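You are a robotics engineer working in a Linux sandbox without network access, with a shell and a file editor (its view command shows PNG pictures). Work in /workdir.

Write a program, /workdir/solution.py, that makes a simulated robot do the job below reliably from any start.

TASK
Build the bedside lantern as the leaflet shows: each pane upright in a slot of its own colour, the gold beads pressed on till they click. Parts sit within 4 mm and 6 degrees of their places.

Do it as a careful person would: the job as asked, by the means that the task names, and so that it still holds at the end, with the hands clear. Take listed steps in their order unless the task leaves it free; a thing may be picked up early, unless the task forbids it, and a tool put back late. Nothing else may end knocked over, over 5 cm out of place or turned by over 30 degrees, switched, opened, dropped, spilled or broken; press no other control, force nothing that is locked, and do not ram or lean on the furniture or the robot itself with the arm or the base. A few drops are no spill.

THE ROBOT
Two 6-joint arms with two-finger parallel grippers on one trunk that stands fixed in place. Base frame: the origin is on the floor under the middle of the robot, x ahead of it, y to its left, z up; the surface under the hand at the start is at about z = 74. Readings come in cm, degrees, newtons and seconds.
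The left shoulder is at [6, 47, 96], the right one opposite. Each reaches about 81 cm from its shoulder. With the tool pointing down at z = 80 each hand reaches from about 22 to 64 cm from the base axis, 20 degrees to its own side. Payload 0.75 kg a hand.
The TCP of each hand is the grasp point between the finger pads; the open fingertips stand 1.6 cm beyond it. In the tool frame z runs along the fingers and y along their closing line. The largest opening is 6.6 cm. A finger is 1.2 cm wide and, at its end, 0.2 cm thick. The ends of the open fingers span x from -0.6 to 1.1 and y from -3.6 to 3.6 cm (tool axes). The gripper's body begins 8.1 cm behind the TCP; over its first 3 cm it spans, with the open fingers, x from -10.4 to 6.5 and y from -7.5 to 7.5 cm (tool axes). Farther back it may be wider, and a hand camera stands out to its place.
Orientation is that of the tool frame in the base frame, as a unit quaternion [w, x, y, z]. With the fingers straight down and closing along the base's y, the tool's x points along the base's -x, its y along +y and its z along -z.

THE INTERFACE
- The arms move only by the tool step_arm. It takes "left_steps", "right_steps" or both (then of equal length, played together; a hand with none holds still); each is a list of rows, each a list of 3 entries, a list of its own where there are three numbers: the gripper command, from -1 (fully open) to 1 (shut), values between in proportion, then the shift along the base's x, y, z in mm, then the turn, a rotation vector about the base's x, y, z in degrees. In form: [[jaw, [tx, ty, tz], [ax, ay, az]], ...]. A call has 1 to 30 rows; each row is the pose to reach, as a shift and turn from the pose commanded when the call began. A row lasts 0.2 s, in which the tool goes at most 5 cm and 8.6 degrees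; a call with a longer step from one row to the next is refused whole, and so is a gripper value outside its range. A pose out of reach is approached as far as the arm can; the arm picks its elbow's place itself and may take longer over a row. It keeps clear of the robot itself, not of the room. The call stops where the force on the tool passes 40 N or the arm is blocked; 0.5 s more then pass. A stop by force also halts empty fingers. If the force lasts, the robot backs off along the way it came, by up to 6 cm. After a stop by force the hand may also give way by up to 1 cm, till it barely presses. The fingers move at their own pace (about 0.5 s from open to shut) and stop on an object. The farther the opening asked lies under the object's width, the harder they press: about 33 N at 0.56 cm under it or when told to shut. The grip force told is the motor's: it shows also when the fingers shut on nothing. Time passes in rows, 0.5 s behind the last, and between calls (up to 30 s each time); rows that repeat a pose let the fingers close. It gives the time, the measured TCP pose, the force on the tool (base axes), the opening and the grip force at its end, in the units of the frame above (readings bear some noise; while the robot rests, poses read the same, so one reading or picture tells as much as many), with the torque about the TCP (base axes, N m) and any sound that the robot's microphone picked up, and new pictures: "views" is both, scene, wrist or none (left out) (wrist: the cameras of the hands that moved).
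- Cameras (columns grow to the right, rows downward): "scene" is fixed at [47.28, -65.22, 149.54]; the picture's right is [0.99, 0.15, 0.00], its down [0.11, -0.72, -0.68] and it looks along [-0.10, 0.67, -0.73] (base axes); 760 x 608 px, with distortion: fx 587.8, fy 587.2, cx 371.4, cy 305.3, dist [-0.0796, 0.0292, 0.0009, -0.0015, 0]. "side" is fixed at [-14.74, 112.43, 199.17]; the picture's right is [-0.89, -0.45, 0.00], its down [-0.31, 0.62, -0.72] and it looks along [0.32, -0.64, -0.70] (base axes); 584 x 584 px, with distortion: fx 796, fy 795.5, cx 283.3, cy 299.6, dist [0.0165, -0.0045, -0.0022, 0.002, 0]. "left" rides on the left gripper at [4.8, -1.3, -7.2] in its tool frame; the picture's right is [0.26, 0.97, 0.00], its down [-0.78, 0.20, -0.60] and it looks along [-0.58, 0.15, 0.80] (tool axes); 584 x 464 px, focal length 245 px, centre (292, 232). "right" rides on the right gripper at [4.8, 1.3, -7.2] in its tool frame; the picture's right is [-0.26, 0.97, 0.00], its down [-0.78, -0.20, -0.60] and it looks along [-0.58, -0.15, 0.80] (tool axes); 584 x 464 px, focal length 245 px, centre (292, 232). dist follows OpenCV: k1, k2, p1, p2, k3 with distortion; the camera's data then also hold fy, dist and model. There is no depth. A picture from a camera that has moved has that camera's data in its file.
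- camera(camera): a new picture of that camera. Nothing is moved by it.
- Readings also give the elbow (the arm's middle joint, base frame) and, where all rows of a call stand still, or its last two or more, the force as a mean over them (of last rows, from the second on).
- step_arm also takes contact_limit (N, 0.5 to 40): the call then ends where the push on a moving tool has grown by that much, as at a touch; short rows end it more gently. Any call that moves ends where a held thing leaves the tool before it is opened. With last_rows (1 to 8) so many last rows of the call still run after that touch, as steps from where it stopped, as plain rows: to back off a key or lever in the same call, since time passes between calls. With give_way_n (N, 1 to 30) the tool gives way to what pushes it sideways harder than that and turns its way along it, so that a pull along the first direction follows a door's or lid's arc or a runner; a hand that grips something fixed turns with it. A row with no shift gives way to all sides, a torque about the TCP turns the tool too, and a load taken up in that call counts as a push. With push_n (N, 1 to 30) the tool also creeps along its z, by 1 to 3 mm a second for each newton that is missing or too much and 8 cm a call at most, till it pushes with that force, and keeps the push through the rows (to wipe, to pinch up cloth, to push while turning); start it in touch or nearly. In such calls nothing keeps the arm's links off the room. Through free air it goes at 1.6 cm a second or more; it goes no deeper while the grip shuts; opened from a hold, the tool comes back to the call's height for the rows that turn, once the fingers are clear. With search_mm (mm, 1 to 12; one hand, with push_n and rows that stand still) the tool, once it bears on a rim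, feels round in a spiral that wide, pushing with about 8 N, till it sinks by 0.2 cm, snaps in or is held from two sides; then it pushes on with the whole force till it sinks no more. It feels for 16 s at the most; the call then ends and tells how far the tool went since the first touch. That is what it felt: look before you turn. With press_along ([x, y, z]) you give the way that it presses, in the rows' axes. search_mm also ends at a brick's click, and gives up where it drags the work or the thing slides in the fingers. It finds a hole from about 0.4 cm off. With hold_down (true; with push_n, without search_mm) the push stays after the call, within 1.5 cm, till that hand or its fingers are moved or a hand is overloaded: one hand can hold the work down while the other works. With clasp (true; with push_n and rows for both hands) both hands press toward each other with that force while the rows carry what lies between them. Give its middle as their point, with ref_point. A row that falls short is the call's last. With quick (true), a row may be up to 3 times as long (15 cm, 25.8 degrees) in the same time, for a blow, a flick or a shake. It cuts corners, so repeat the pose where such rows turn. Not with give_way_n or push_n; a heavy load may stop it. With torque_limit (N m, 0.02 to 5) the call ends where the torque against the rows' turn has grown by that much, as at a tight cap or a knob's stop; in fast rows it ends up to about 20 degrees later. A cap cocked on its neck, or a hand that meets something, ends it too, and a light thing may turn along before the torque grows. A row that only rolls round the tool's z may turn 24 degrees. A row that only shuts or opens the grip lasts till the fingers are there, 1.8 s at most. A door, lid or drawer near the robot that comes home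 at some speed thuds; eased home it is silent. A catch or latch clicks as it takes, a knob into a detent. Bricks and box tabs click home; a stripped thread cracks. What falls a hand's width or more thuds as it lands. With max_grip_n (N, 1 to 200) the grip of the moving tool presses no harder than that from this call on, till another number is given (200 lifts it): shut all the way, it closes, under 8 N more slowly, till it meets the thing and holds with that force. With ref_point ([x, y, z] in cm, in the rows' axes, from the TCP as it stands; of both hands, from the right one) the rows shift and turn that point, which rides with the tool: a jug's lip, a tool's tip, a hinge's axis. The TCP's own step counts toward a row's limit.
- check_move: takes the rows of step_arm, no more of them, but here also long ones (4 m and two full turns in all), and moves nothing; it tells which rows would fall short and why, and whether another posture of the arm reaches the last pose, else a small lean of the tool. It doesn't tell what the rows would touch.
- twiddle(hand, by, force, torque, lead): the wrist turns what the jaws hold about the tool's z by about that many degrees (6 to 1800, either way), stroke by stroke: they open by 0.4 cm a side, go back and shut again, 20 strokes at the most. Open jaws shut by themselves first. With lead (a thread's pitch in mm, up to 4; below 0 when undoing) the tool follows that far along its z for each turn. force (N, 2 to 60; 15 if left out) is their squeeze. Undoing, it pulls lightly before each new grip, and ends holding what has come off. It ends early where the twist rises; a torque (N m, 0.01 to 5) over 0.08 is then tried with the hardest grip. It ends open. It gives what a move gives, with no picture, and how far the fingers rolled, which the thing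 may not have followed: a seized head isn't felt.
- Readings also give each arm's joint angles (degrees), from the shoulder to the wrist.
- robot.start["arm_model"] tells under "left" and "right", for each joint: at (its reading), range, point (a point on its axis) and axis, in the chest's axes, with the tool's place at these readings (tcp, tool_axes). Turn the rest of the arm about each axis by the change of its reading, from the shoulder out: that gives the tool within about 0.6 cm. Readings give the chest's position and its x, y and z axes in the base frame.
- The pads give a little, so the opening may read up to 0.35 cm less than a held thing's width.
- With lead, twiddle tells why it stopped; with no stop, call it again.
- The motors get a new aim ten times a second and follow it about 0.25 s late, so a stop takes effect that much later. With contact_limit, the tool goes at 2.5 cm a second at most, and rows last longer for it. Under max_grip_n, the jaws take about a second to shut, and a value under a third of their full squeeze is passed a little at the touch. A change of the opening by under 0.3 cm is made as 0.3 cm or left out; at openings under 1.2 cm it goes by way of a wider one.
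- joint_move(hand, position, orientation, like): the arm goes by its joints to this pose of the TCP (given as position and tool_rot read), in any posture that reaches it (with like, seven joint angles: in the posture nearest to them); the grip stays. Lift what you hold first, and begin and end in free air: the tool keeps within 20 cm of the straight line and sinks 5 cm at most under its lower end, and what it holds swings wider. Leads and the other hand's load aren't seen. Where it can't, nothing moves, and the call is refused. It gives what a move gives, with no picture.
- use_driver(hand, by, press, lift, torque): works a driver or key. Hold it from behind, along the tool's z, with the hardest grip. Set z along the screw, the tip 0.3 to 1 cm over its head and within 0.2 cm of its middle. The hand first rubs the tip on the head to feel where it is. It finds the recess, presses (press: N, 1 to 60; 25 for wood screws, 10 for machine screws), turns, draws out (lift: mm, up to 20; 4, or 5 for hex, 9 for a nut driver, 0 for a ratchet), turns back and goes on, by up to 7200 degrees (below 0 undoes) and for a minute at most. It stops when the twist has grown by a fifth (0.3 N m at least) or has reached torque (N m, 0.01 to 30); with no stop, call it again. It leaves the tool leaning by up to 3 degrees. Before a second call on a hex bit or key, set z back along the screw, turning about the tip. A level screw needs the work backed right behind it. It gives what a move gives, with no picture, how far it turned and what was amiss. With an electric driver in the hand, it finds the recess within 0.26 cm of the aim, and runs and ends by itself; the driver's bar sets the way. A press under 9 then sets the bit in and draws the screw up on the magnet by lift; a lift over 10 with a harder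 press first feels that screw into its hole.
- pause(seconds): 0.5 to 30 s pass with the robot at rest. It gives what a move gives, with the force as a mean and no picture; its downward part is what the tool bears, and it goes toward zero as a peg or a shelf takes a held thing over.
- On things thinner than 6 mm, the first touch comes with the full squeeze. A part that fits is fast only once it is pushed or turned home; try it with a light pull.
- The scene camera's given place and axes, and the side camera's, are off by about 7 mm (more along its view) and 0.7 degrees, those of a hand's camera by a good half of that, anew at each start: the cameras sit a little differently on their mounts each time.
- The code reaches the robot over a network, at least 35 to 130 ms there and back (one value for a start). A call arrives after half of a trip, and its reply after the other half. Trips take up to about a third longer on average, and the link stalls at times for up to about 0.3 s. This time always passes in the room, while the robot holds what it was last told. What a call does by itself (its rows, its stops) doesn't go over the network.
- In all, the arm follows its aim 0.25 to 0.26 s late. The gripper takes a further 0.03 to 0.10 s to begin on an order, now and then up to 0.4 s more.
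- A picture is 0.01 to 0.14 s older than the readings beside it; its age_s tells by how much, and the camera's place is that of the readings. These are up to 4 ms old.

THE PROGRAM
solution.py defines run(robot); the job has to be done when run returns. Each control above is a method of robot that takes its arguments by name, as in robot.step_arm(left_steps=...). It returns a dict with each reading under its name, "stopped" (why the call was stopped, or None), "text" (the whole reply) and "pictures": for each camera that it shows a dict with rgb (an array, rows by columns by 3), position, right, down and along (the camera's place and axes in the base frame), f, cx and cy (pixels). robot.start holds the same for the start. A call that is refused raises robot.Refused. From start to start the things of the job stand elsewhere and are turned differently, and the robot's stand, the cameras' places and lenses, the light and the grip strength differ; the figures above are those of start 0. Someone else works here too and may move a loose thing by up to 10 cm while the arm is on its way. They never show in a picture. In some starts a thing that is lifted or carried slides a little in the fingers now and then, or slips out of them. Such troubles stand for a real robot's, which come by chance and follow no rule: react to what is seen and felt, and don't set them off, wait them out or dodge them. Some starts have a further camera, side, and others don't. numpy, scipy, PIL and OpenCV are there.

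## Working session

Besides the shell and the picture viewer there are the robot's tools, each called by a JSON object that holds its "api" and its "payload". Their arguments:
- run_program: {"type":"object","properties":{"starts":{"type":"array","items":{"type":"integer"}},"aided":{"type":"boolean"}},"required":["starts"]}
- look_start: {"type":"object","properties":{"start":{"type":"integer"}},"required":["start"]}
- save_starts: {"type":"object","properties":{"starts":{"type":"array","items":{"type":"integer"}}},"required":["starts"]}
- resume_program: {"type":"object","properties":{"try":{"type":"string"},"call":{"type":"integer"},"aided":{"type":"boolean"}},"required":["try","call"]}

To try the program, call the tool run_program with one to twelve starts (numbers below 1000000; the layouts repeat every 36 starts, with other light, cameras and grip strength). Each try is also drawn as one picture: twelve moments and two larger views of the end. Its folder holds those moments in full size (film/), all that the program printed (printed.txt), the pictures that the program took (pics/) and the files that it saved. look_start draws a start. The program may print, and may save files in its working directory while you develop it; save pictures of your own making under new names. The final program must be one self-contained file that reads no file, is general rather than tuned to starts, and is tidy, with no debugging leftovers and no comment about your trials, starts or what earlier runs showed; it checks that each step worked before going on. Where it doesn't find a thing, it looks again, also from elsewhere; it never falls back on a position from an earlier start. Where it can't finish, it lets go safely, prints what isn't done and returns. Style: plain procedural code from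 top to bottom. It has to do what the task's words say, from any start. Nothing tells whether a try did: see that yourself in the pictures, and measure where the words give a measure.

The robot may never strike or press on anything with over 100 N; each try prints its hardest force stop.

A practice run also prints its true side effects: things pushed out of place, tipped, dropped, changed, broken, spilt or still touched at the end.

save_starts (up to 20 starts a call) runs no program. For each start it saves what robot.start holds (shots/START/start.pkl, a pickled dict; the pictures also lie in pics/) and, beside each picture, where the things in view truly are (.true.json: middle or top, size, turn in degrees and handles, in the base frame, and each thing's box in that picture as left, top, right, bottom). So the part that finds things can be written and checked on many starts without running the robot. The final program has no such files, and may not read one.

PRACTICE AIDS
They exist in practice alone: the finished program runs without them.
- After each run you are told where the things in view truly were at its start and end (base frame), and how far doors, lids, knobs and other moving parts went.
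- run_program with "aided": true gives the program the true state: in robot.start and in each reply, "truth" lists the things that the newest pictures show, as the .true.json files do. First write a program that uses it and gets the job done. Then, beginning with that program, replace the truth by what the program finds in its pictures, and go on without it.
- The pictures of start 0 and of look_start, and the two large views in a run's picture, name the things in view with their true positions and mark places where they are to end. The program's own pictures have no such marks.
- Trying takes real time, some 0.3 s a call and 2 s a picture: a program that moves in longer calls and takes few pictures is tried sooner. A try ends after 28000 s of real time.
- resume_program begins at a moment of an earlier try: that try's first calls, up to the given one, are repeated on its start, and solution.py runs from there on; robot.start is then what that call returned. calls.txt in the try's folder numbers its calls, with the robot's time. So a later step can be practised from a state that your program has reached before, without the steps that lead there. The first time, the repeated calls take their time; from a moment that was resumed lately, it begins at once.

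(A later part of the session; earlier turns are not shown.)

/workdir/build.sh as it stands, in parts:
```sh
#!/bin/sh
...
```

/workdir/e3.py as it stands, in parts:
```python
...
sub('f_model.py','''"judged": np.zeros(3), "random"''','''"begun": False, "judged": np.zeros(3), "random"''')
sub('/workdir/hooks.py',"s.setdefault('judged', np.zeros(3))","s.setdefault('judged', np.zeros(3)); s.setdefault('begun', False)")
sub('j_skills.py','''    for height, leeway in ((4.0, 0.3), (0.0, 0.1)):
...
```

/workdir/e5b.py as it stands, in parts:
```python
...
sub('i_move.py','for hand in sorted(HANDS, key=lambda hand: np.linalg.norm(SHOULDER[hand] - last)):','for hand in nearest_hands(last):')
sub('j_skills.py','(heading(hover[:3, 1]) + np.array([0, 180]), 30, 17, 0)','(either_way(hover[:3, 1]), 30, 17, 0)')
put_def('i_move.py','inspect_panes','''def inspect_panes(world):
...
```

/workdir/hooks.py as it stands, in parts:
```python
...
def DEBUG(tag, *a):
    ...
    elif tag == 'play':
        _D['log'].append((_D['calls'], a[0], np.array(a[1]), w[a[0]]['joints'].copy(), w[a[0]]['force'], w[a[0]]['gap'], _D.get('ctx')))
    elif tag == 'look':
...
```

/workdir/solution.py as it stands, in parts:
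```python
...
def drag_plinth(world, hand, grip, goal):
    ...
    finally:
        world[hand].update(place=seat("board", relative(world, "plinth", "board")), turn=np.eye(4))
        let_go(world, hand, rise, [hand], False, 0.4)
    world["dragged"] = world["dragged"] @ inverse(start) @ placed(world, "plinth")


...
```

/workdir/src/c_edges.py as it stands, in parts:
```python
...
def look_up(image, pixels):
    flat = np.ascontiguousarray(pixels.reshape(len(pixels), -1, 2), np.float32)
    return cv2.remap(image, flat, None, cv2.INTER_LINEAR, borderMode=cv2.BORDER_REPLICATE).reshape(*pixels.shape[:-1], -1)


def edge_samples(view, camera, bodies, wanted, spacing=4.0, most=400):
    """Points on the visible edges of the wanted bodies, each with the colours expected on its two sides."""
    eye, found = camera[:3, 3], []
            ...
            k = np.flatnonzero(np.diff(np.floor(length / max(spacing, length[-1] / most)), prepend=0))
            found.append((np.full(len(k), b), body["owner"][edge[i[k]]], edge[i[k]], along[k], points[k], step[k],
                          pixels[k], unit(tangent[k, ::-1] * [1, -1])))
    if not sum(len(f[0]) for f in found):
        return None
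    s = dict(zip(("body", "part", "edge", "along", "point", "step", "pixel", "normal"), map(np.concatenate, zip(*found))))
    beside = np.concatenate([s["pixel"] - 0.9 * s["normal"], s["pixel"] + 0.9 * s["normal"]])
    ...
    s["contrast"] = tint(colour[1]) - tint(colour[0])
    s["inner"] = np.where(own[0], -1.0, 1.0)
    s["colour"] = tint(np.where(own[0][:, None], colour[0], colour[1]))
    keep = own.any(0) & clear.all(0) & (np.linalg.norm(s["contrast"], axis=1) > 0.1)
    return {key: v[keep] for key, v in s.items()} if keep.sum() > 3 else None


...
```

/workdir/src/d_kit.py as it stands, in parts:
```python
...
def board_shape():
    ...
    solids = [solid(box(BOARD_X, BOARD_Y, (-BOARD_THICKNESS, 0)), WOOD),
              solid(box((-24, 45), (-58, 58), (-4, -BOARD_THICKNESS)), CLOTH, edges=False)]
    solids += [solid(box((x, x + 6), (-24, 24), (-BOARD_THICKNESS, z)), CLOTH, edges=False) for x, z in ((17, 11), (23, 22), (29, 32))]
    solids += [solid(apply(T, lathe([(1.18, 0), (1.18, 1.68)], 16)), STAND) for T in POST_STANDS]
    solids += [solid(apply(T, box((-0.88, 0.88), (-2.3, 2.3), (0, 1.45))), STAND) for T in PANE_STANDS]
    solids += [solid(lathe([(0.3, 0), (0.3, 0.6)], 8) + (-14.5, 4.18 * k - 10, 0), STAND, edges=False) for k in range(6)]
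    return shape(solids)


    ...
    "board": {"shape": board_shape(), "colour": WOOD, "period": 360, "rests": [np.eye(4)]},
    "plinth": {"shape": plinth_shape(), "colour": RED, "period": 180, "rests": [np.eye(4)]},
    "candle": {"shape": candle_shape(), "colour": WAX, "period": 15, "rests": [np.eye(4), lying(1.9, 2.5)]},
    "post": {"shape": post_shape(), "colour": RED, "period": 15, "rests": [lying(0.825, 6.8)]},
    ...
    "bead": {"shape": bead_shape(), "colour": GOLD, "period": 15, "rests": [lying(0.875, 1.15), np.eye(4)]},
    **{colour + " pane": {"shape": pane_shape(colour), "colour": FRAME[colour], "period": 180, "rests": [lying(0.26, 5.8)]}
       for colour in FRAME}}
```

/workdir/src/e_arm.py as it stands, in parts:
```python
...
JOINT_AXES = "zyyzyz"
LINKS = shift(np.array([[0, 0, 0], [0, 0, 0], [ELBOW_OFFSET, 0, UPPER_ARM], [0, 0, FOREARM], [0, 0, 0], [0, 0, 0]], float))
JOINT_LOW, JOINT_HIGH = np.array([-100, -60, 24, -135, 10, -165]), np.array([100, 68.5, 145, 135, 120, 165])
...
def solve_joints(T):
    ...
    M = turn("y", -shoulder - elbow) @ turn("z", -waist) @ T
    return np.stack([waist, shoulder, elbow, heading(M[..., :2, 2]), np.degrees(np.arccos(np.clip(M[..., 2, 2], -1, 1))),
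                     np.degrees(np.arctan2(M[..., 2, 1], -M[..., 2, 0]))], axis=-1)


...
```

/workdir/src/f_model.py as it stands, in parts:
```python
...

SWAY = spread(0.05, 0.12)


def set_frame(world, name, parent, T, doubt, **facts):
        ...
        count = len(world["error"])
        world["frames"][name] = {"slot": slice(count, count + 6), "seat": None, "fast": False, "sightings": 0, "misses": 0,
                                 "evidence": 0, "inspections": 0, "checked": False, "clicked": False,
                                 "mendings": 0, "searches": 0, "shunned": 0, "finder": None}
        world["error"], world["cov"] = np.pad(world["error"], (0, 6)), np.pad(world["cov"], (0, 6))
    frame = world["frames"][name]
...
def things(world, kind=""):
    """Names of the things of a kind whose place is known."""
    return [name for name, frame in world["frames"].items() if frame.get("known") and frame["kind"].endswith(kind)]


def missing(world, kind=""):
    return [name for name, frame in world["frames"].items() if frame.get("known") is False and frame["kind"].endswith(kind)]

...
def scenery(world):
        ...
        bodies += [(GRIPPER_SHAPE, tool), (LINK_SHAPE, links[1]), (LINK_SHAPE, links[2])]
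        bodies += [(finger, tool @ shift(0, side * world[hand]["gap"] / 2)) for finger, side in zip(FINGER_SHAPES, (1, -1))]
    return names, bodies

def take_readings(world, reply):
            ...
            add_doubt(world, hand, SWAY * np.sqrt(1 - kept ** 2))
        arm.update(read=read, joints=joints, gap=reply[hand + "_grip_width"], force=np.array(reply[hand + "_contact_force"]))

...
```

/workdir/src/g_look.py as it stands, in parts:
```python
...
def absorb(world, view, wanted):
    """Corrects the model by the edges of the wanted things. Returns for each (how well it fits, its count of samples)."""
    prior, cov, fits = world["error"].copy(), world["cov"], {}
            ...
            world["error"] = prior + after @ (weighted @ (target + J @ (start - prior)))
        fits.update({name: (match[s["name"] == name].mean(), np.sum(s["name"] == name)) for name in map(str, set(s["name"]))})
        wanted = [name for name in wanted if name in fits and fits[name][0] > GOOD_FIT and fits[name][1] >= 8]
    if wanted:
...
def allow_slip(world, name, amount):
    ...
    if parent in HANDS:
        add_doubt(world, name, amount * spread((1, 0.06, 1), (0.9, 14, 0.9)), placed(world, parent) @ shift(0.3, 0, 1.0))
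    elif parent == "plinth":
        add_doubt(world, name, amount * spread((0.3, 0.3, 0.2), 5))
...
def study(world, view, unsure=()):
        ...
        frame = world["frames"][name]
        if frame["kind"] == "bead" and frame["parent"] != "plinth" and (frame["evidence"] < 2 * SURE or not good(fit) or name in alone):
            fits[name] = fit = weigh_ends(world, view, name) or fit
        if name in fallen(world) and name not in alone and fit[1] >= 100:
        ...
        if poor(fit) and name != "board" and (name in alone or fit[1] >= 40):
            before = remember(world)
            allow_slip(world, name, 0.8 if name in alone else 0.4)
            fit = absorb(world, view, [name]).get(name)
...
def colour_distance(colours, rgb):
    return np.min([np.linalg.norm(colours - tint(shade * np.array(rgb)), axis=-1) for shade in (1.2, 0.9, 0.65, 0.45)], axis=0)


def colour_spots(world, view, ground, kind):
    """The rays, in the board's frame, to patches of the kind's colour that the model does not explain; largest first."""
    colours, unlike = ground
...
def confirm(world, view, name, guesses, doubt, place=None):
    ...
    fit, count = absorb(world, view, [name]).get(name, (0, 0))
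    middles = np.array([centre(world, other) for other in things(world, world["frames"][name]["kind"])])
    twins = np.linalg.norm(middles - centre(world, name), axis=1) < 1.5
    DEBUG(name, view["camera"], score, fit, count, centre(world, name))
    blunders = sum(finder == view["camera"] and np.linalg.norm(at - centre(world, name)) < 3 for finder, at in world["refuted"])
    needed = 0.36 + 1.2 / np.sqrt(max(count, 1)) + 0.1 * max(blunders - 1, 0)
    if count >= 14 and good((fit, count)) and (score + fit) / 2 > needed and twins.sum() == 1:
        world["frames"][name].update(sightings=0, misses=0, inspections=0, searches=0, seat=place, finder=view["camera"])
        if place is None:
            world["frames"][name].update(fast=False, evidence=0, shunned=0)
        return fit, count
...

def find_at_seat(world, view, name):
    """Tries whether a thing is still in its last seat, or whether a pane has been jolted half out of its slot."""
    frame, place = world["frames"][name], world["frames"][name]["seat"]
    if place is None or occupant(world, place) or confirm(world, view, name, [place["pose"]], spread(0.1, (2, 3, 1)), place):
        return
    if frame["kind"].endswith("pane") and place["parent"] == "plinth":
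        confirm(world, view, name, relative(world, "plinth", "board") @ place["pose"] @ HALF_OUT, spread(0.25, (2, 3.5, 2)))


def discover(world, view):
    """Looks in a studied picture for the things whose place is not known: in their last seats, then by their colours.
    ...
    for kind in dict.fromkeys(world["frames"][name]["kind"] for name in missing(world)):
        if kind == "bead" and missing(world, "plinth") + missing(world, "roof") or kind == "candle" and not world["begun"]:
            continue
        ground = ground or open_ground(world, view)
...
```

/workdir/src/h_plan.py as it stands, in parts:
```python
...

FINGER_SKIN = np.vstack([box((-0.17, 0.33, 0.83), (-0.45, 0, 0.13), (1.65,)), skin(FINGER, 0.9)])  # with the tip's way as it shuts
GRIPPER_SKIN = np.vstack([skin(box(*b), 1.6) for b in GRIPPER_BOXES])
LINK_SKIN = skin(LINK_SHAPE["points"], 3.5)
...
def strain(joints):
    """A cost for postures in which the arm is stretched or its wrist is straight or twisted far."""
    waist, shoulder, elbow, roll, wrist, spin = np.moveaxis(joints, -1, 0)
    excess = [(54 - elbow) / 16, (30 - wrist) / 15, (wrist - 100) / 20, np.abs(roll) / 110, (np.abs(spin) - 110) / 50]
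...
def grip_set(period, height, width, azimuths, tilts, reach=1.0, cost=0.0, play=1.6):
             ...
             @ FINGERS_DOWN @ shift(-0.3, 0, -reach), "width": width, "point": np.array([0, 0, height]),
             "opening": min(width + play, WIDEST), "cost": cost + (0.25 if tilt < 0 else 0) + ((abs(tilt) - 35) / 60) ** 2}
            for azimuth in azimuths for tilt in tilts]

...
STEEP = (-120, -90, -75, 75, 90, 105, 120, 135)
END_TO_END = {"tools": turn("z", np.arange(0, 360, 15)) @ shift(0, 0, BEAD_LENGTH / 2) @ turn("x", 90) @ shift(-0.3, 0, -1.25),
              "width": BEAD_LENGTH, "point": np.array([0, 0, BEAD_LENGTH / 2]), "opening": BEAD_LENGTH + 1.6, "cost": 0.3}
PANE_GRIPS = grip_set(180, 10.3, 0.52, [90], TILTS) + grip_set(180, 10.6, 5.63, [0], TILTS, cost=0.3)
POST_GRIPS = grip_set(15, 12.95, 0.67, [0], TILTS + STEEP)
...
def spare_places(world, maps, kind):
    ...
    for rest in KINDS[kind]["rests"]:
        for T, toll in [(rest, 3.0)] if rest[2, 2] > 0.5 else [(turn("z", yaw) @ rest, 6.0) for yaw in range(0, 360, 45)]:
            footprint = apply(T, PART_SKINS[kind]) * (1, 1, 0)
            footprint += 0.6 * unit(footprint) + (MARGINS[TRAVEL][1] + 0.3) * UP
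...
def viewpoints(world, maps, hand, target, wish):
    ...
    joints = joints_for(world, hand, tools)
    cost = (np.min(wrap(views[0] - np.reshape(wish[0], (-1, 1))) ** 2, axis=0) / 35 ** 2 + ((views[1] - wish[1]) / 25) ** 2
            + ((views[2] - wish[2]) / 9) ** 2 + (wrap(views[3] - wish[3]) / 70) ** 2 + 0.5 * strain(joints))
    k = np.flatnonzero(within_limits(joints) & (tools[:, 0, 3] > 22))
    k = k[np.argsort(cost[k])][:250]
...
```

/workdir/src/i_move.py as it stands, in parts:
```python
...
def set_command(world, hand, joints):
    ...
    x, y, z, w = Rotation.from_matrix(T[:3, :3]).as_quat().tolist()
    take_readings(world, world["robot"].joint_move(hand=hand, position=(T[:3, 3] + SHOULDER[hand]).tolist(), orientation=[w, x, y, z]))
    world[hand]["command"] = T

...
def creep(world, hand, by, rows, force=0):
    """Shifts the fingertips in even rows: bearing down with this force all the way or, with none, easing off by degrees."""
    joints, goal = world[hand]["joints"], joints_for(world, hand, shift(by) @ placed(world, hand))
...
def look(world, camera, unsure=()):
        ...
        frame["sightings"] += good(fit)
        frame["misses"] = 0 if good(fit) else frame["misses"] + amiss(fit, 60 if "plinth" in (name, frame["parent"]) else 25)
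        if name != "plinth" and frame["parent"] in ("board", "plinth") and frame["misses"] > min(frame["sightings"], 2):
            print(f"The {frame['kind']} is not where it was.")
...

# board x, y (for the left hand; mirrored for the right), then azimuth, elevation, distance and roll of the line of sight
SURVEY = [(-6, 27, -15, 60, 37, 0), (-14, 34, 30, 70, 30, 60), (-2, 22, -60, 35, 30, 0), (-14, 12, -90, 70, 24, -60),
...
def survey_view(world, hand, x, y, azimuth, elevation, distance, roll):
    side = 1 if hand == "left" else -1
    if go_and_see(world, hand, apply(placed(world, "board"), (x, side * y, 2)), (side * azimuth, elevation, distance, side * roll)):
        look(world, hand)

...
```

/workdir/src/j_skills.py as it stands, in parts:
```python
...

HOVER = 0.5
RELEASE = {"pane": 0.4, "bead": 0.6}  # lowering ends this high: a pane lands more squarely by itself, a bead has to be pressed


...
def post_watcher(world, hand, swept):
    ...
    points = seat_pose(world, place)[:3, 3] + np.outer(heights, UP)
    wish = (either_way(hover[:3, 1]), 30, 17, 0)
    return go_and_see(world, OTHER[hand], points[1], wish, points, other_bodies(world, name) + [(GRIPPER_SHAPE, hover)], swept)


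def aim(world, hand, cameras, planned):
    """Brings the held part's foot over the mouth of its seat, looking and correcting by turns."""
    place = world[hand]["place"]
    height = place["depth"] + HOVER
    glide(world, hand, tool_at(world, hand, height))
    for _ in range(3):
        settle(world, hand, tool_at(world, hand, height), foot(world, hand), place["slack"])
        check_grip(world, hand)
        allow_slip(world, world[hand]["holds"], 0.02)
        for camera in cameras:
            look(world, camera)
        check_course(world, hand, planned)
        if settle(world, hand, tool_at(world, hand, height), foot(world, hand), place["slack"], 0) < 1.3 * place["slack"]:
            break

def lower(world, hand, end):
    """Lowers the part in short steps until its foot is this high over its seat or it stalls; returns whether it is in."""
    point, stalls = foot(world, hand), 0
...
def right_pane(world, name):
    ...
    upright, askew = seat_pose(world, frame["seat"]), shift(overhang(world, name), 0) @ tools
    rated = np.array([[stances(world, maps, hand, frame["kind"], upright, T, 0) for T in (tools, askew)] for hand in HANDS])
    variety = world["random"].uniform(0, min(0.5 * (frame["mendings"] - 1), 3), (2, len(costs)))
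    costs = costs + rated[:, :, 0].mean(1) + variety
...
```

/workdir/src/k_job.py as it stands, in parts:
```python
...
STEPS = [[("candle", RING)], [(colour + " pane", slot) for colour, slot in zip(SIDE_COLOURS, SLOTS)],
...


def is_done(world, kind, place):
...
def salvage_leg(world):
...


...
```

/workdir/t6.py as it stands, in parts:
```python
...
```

```bash
cd /workdir; grep -n 's\["colour"\]\|s\["along"\]\|s\["step"\]\|s\["edge"\]\|s\["inner"\]' src/*.py hooks.py lib.py vl.py; cat > e6.py <<'E'
from ed import *
sub('c_edges','''    return cv2.remap(image, flat, None, cv2.INTER_LINEAR, borderMode=cv2.BORDER_REPLICATE).reshape(*pixels.shape[:-1], -1)
''','''    values = cv2.remap(image, flat, None, cv2.INTER_LINEAR, borderMode=cv2.BORDER_REPLICATE)
    return values.reshape(*pixels.shape[:-1], -1)
''')
sub('c_edges','''            found.append((np.full(len(k), b), body["owner"][edge[i[k]]], edge[i[k]], along[k], points[k], step[k],
                          pixels[k], unit(tangent[k, ::-1] * [1, -1])))
''','''            normals = unit(tangent[k, ::-1] * [1, -1])
            found.append((np.full(len(k), b), body["owner"][edge[i[k]]], points[k], pixels[k], normals))
''')
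sub('c_edges','("body", "part", "edge", "along", "point", "step", "pixel", "normal")','("body", "part", "point", "pixel", "normal")')
sub('c_edges','''    s["inner"] = np.where(own[0], -1.0, 1.0)
    s["colour"] = tint(np.where(own[0][:, None], colour[0], colour[1]))
''','')
sub('c_edges','each with the colours expected on its two sides','each with the change of colour expected across it')
sub('d_kit','''CLOTH, edges=False) for x, z in ((17''','''CLOTH, edges=False)
               for x, z in ((17''')
sub('d_kit','''STAND, edges=False) for k in range(6)]''','''STAND, edges=False)
               for k in range(6)]''')
sub('d_kit','''"period": 180, "rests": [lying(0.26, 5.8)]}
       for colour in FRAME}}''','''"period": 180,
                          "rests": [lying(0.26, 5.8)]} for colour in FRAME}}''')
sub('e_arm','LINKS = shift(np.array([[0, 0, 0], [0, 0, 0], [ELBOW_OFFSET, 0, UPPER_ARM], [0, 0, FOREARM], [0, 0, 0], [0, 0, 0]], float))','LINKS = shift([0, 0, ELBOW_OFFSET, 0, 0, 0], 0, [0, 0, UPPER_ARM, FOREARM, 0, 0])')
sub('e_arm','''    return np.stack([waist, shoulder, elbow, heading(M[..., :2, 2]), np.degrees(np.arccos(np.clip(M[..., 2, 2], -1, 1))),
                     np.degrees(np.arctan2(M[..., 2, 1], -M[..., 2, 0]))], axis=-1)
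''','''    pitch, spin = np.degrees([np.arccos(np.clip(M[..., 2, 2], -1, 1)), np.arctan2(M[..., 2, 1], -M[..., 2, 0])])
    return np.stack([waist, shoulder, elbow, heading(M[..., :2, 2]), pitch, spin], axis=-1)
''')
sub('f_model','''        world["frames"][name] = {"slot": slice(count, count + 6), "seat": None, "fast": False, "sightings": 0, "misses": 0,
                                 "evidence": 0, "inspections": 0, "checked": False, "clicked": False,
                                 "mendings": 0, "searches": 0, "shunned": 0, "finder": None}
''','''        world["frames"][name] = {"slot": slice(count, count + 6), **NEW_FRAME}
''')
sub('f_model','''SWAY = spread(0.05, 0.12)
''','''SWAY = spread(0.05, 0.12)  # how far play in the joints lets a hand stray
NEW_FRAME = {
    "seat": None,       # the place that the thing is in
    "fast": False,      # whether it is there for good
    "clicked": False,   # whether a bead was heard to click
    "checked": False,   # whether a pane's lean has been seen clearly since the last touch
    "evidence": 0,      # how sure it is which end of a bead has the hole
    "shunned": 0,       # extra costs of the grips that have been tried on it
    "finder": None,     # the camera that found it
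    "sightings": 0, "misses": 0, "inspections": 0, "mendings": 0, "searches": 0}
''')
sub('f_model','''    return [name for name, frame in world["frames"].items() if frame.get("known") is False and''','''    return [name for name, frame in world["frames"].items()
            if frame.get("known") is False and''')
sub('f_model','''/ 2)) for finger, side in zip(''','''/ 2))
                   for finger, side in zip(''')
sub('f_model','force=np.array(reply[hand + "_contact_force"]))','force=reply[hand + "_contact_force"])')
sub('g_look','Corrects the model by the edges of the wanted things. Returns for each (how well it fits, its count of samples).','Corrects the model by the wanted things\' edges. Returns for each (how well it fits, its count of samples).')
sub('g_look','''        fits.update({name: (match[s["name"] == name].mean(), np.sum(s["name"] == name)) for name in map(str, set(s["name"]))})
''','''        for name in map(str, np.unique(s["name"])):
            fits[name] = match[s["name"] == name].mean(), np.sum(s["name"] == name)
''')
sub('g_look','''        add_doubt(world, name, amount * spread((1, 0.06, 1), (0.9, 14, 0.9)), placed(world, parent) @ shift(0.3, 0, 1.0))
''','''        pads = placed(world, parent) @ shift(0.3, 0, 1.0)
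        add_doubt(world, name, amount * spread((1, 0.06, 1), (0.9, 14, 0.9)), pads)
''')
sub('g_look','''        if frame["kind"] == "bead" and frame["parent"] != "plinth" and (frame["evidence"] < 2 * SURE or not good(fit) or name in alone):
''','''        is_doubtful = frame["evidence"] < 2 * SURE or not good(fit) or name in alone
        if frame["kind"] == "bead" and frame["parent"] != "plinth" and is_doubtful:
''')
sub('g_look','''    return np.min([np.linalg.norm(colours - tint(shade * np.array(rgb)), axis=-1) for shade in (1.2, 0.9, 0.65, 0.45)], axis=0)
''','''    shades = tint(np.outer((1.2, 0.9, 0.65, 0.45), rgb))
    return np.min([np.linalg.norm(colours - shade, axis=-1) for shade in shades], axis=0)
''')
sub('g_look',"The rays, in the board's frame, to patches of the kind's colour that the model does not explain; largest first.","Rays, in the board's frame, to patches of the kind's colour that the model does not explain; largest first.")
sub('g_look','''< 3 for finder, at in world["refuted"])''','''< 3
                   for finder, at in world["refuted"])''')
sub('g_look','''    before = remember(world)
    score = hunt(world, view, name, place["parent"] if place else "board", guesses, doubt)''','''    frame, before = world["frames"][name], remember(world)
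    score = hunt(world, view, name, place["parent"] if place else "board", guesses, doubt)''')
sub('g_look','things(world, world["frames"][name]["kind"])])','things(world, frame["kind"])])')
sub('g_look','world["frames"][name].update(sightings=0,','frame.update(sightings=0,')
sub('g_look','world["frames"][name].update(fast=False,','frame.update(fast=False,')
put_def('g_look','find_at_seat','''def find_at_seat(world, view, name):
    """Tries whether a thing is still in its last seat, or whether a pane has been jolted half out of its slot."""
    frame, place = world["frames"][name], world["frames"][name]["seat"]
    if place is None or occupant(world, place):
        return
    is_seated = confirm(world, view, name, [place["pose"]], spread(0.1, (2, 3, 1)), place)
    if not is_seated and frame["kind"].endswith("pane") and place["parent"] == "plinth":
        guesses = relative(world, "plinth", "board") @ place["pose"] @ HALF_OUT
        confirm(world, view, name, guesses, spread(0.25, (2, 3.5, 2)))
''')
sub('g_look','''        if kind == "bead" and missing(world, "plinth") + missing(world, "roof") or kind == "candle" and not world["begun"]:
''','''        unplaced_brass = missing(world, "plinth") + missing(world, "roof")
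        if kind == "bead" and unplaced_brass or kind == "candle" and not world["begun"]:
''')
sub('h_plan','''FINGER_SKIN = np.vstack([box((-0.17, 0.33, 0.83), (-0.45, 0, 0.13), (1.65,)), skin(FINGER, 0.9)])  # with the tip's way as it shuts
''','''SHUTTING_TIP = box((-0.17, 0.33, 0.83), (-0.45, 0, 0.13), (1.65,))
FINGER_SKIN = np.vstack([SHUTTING_TIP, skin(FINGER, 0.9)])
''')
sub('h_plan','''min(width + play, WIDEST), "cost"''','''min(width + play, WIDEST),
             "cost"''')
sub('h_plan','''END_TO_END = {"tools": turn("z", np.arange(0, 360, 15)) @ shift(0, 0, BEAD_LENGTH / 2) @ turn("x", 90) @ shift(-0.3, 0, -1.25),
              "width": BEAD_LENGTH, "point": np.array([0, 0, BEAD_LENGTH / 2]), "opening": BEAD_LENGTH + 1.6, "cost": 0.3}
''','''END_TO_END = {"tools": turn("z", np.arange(0, 360, 15)) @ turn("x", 90) @ shift(-0.3, BEAD_LENGTH / 2, -1.25),
              "width": BEAD_LENGTH, "point": BEAD_LENGTH / 2 * UP, "opening": BEAD_LENGTH + 1.6, "cost": 0.3}
''')
sub('h_plan','''        for T, toll in [(rest, 3.0)] if rest[2, 2] > 0.5 else [(turn("z", yaw) @ rest, 6.0) for yaw in range(0, 360, 45)]:
''','''        yaws, toll = ([0], 3.0) if rest[2, 2] > 0.5 else (np.arange(0, 360, 45), 6.0)
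        for T in turn("z", yaws) @ rest:
''')
sub('h_plan','''    cost = (np.min(wrap(views[0] - np.reshape(wish[0], (-1, 1))) ** 2, axis=0) / 35 ** 2 + ((views[1] - wish[1]) / 25) ** 2
            + ((views[2] - wish[2]) / 9) ** 2 + (wrap(views[3] - wish[3]) / 70) ** 2 + 0.5 * strain(joints))
''','''    swing = np.abs(wrap(views[0] - np.reshape(wish[0], (-1, 1)))).min(0)
    cost = ((swing / 35) ** 2 + ((views[1] - wish[1]) / 25) ** 2 + ((views[2] - wish[2]) / 9) ** 2
            + (wrap(views[3] - wish[3]) / 70) ** 2 + 0.5 * strain(joints))
''')
sub('i_move','''    take_readings(world, world["robot"].joint_move(hand=hand, position=(T[:3, 3] + SHOULDER[hand]).tolist(), orientation=[w, x, y, z]))
''','''    position = (T[:3, 3] + SHOULDER[hand]).tolist()
    take_readings(world, world["robot"].joint_move(hand=hand, position=position, orientation=[w, x, y, z]))
''')
sub('i_move','Shifts the fingertips in even rows: bearing down with this force all the way or, with none, easing off by degrees.','Shifts the fingertips in even rows: bearing down with this force or, with none, easing off by degrees.')
sub('i_move','''        frame["misses"] = 0 if good(fit) else frame["misses"] + amiss(fit, 60 if "plinth" in (name, frame["parent"]) else 25)
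''','''        least = 60 if "plinth" in (name, frame["parent"]) else 25
        frame["misses"] = 0 if good(fit) else frame["misses"] + amiss(fit, least)
''')
sub('i_move','# board x, y (for the left hand; mirrored for the right), then azimuth, elevation, distance and roll of the line of sight','# x and y on the board (mirrored for the right hand), then azimuth, elevation, distance and roll of the line of sight')
sub('i_move','''    if go_and_see(world, hand, apply(placed(world, "board"), (x, side * y, 2)), (side * azimuth, elevation, distance, side * roll)):
''','''    target = apply(placed(world, "board"), (x, side * y, 2))
    if go_and_see(world, hand, target, (side * azimuth, elevation, distance, side * roll)):
''')
sub('j_skills','''HOVER = 0.5
RELEASE = {"pane": 0.4, "bead": 0.6}  # lowering ends this high: a pane lands more squarely by itself, a bead has to be pressed
''','''HOVER = 0.5  # a part is aimed from this high over the mouth of its seat
RELEASE = {"pane": 0.4, "bead": 0.6}  # lowering ends this high: a pane settles squarely by itself, a bead is pressed
''')
sub('j_skills','''    wish = (either_way(hover[:3, 1]), 30, 17, 0)
    return go_and_see(world, OTHER[hand], points[1], wish, points, other_bodies(world, name) + [(GRIPPER_SHAPE, hover)], swept)
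''','''    wish, bodies = (either_way(hover[:3, 1]), 30, 17, 0), other_bodies(world, name) + [(GRIPPER_SHAPE, hover)]
    return go_and_see(world, OTHER[hand], points[1], wish, points, bodies, swept)
''')
put_def('j_skills','aim','''def aim(world, hand, cameras, planned):
    """Brings the held part's foot over the mouth of its seat, looking and correcting by turns."""
    height, slack = world[hand]["place"]["depth"] + HOVER, world[hand]["place"]["slack"]
    glide(world, hand, tool_at(world, hand, height))
    for _ in range(3):
        settle(world, hand, tool_at(world, hand, height), foot(world, hand), slack)
        check_grip(world, hand)
        allow_slip(world, world[hand]["holds"], 0.02)
        for camera in cameras:
            look(world, camera)
        check_course(world, hand, planned)
        if settle(world, hand, tool_at(world, hand, height), foot(world, hand), slack, 0) < 1.3 * slack:
            break
''')
sub('j_skills','Lowers the part in short steps until its foot is this high over its seat or it stalls; returns whether it is in.','Lowers the part in short steps until it is this high over its seat or stalls; returns whether it is in.')
sub('j_skills','''for T in (tools, askew)] for hand in HANDS])''','''for T in (tools, askew)]
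                      for hand in HANDS])''')
sub('k_job','''        leg = next_leg(world, maps, kind, start_costs(world, maps, name), finish, spare_places(world, maps, kind), direct=False)
''','''        start = start_costs(world, maps, name)
        leg = next_leg(world, maps, kind, start, finish, spare_places(world, maps, kind), direct=False)
''')
sub('k_job','''    return shift(socket + by) @ turn("z", np.degrees(np.cross(lever, by)[..., 2] / (lever @ lever + 41))) @ shift(-socket) @ plinth
''','''    swivel = np.degrees(np.cross(lever, by)[..., 2] / (lever @ lever + DRAG_RADIUS ** 2))
    return shift(socket + by) @ turn("z", swivel) @ shift(-socket) @ plinth
''')
sub('k_job','''[("bead", pin) for pin in PINS]]
''','''[("bead", pin) for pin in PINS]]
DRAG_RADIUS = 6.4  # the mean distance from its middle at which the plinth rubs on the board
''')
sub('k_job','Slides and turns the still bare plinth a little if otherwise a pin would be out of reach; returns whether it did.','Slides the still bare plinth a little if otherwise a pin would be out of reach; returns whether it did.')
sub('k_job','''            if np.all(intrusion(maps, FINGERTIP, swept[is_beyond]) < 0) and np.linalg.norm(total[:3]) < 4 and abs(total[5]) < 20:
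''','''            is_slight = np.linalg.norm(total[:3]) < 4 and abs(total[5]) < 20
            if is_slight and np.all(intrusion(maps, FINGERTIP, swept[is_beyond]) < 0):
''')
sub('k_job','''    if {id(place) for _, place in tasks} != {id(place) for kind, place in world["order"] if not is_done(world, kind, place)}:
''','''    planned = [task for task in world["order"] if not is_done(world, *task)]
    if {id(place) for _, place in tasks} != {id(place) for _, place in planned}:
''')
sub('k_job','''    cost, hand, grip, spare, name = leg
''','''    _, hand, grip, spare, name = leg
''')
sub('k_job','''DEBUG("plan", name, cost, hand, grip, world[hand]''','''DEBUG("plan", name, leg[0], hand, grip, world[hand]''')
sub('h_plan','waist, shoulder, elbow, roll, wrist, spin = np.moveaxis(joints, -1, 0)','elbow, roll, wrist, spin = np.moveaxis(joints, -1, 0)[2:]')
sub('/workdir/hooks.py',"w[a[0]]['joints'].copy(), w[a[0]]['force'],","w[a[0]]['joints'].copy(), np.array(w[a[0]]['force']),")
E
python3 e6.py;  awk 'length>120 && $0 !~ /^ *DEBUG\(/ {print FILENAME":"FNR":"length":"$0}' src/*.py; export OMP_NUM_THREADS=1 OPENBLAS_NUM_THREADS=1; python3 t6.py | head -4; python3 - <<'E'
import glob,numpy as np
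A={};B={}
for f in sorted(glob.glob('/workdir/old/src_v9/*.py')): exec(open(f).read(),A)
for f in sorted(glob.glob('/workdir/src/*.py')): exec(open(f).read(),B)
print(np.abs(A['LINKS']-B['LINKS']).max(),np.abs(A['END_TO_END']['tools']-B['END_TO_END']['tools']).max(),B['END_TO_END']['point'])
q=np.random.uniform(20,60,(3,4,6)); T=A['chain'](q)[6]; print(np.abs(A['solve_joints'](T)-B['solve_joints'](T)).max(),B['solve_joints'](T[0,0])-q[0,0])
E
```

```text
src/c_edges.py:72:    s["inner"] = np.where(own[0], -1.0, 1.0)
src/c_edges.py:73:    s["colour"] = tint(np.where(own[0][:, None], colour[0], colour[1]))
    left  0.09 0.25/100 [ 0.31  0.59 -0.    5.77 -2.71  0.04]
    left  0.56 0.59/80 [-0.14  0.12  0.56  2.78 15.56 -0.24]
693 True
    scene 0.48 0.41/25 [ 0.04 -0.41 -0.   -4.56 -0.    0.01]
0.0 2.220446049250313e-16 [0.    0.    1.185]
0.0 [-7.10542736e-15  2.13162821e-14 -4.26325641e-14 -7.10542736e-15
  0.00000000e+00  2.13162821e-14]
```

```bash
cd /workdir; python3 - <<'E'
from ed import *
sub('j_skills','''        world[hand].update(place=seat("board", relative(world, "plinth", "board")), turn=np.eye(4))
''','''        place = seat("board", relative(world, "plinth", "board"))
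        world[hand].update(place=place, goal=(place, False), turn=np.eye(4))
''')
E
sh dall.sh 26 8; ./build.sh final; cp -r src old/src_v10; python3 -c "import solution; print('ok')"; grep -n "DEBUG\|open(\|pickle\|truth" solution.py; grep -n "#" solution.py | grep -v "^[0-9]*:# ----"
```

```text
26 29 trouble 0 [] ['END t=2332'] pal52:6>slot2 pal45:4>slot1 pal45:5>slot1 pal52:6>stand0 pal30:5>stand0 bel60:6>spare[ ber90:6>pin3 bel-180e:7>spare[ bel-180e:7>spare[ ber-180e:7>spa ['19.561025292943327 3.3494906664649284']
8 23 trouble 0 [] ['END t=2049'] bel-180e:7>spare[ bel-180e:7>spare[ bel90:6>pin2 ber-120:11>spare[ []
ok
2005:def must_be_open(world):
2013:    if occupant(world, TOP) and must_be_open(world):
2087:    is_early = kind == "roof" and must_be_open(world)
330:# period: the turn about its own axis after which a part looks the same; rests: the ways it can lie on a flat top
351:JOINT_LEEWAY = np.array([8, 1.5, 8, 20, 5, 8])  # how far a correction may go past the limits that plans keep to
354:TIP = np.array([0.88, 0, 1.45])  # where shut fingers that slant down touch a top
397:SWAY = spread(0.05, 0.12)  # how far play in the joints lets a hand stray
399:    "seat": None,       # the place that the thing is in
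400:    "fast": False,      # whether it is there for good
401:    "clicked": False,   # whether a bead was heard to click
402:    "checked": False,   # whether a pane's lean has been seen clearly since the last touch
403:    "evidence": 0,      # how sure it is which end of a bead has the hole
404:    "shunned": 0,       # extra costs of the grips that have been tried on it
405:    "finder": None,     # the camera that found it
600:SURE = 1.5  # the evidence from which it is taken as known which end of a bead has the hole
601:TIPPED = 4.8  # the lean at which a pane that has lost its balance comes to rest in its slot
981:MARGINS = ((0, 0), (0.25, 0.1), (0.5, 0.4), (1.25, 1.0), (2.0, 1.5))  # sideways and upward, for each of the above
1076:for height in (2.5, 6.5, 10.0):  # anywhere and by the very tips, for a part that has fallen
1304:STIFFNESS = np.array([300.0, 490, 360, 230, 230, 230])  # N cm for each degree between a joint and its command
1492:# x and y on the board (mirrored for the right hand), then azimuth, elevation, distance and roll of the line of sight
1617:HOVER = 0.5  # a part is aimed from this high over the mouth of its seat
1618:RELEASE = {"pane": 0.4, "bead": 0.6}  # lowering ends this high: a pane settles squarely by itself, a bead is pressed
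1907:DRAG_RADIUS = 6.4  # the mean distance from its middle at which the plinth rubs on the board
2134:    if name == "roof" and not spare:  # even this light jolt may topple a pane
```

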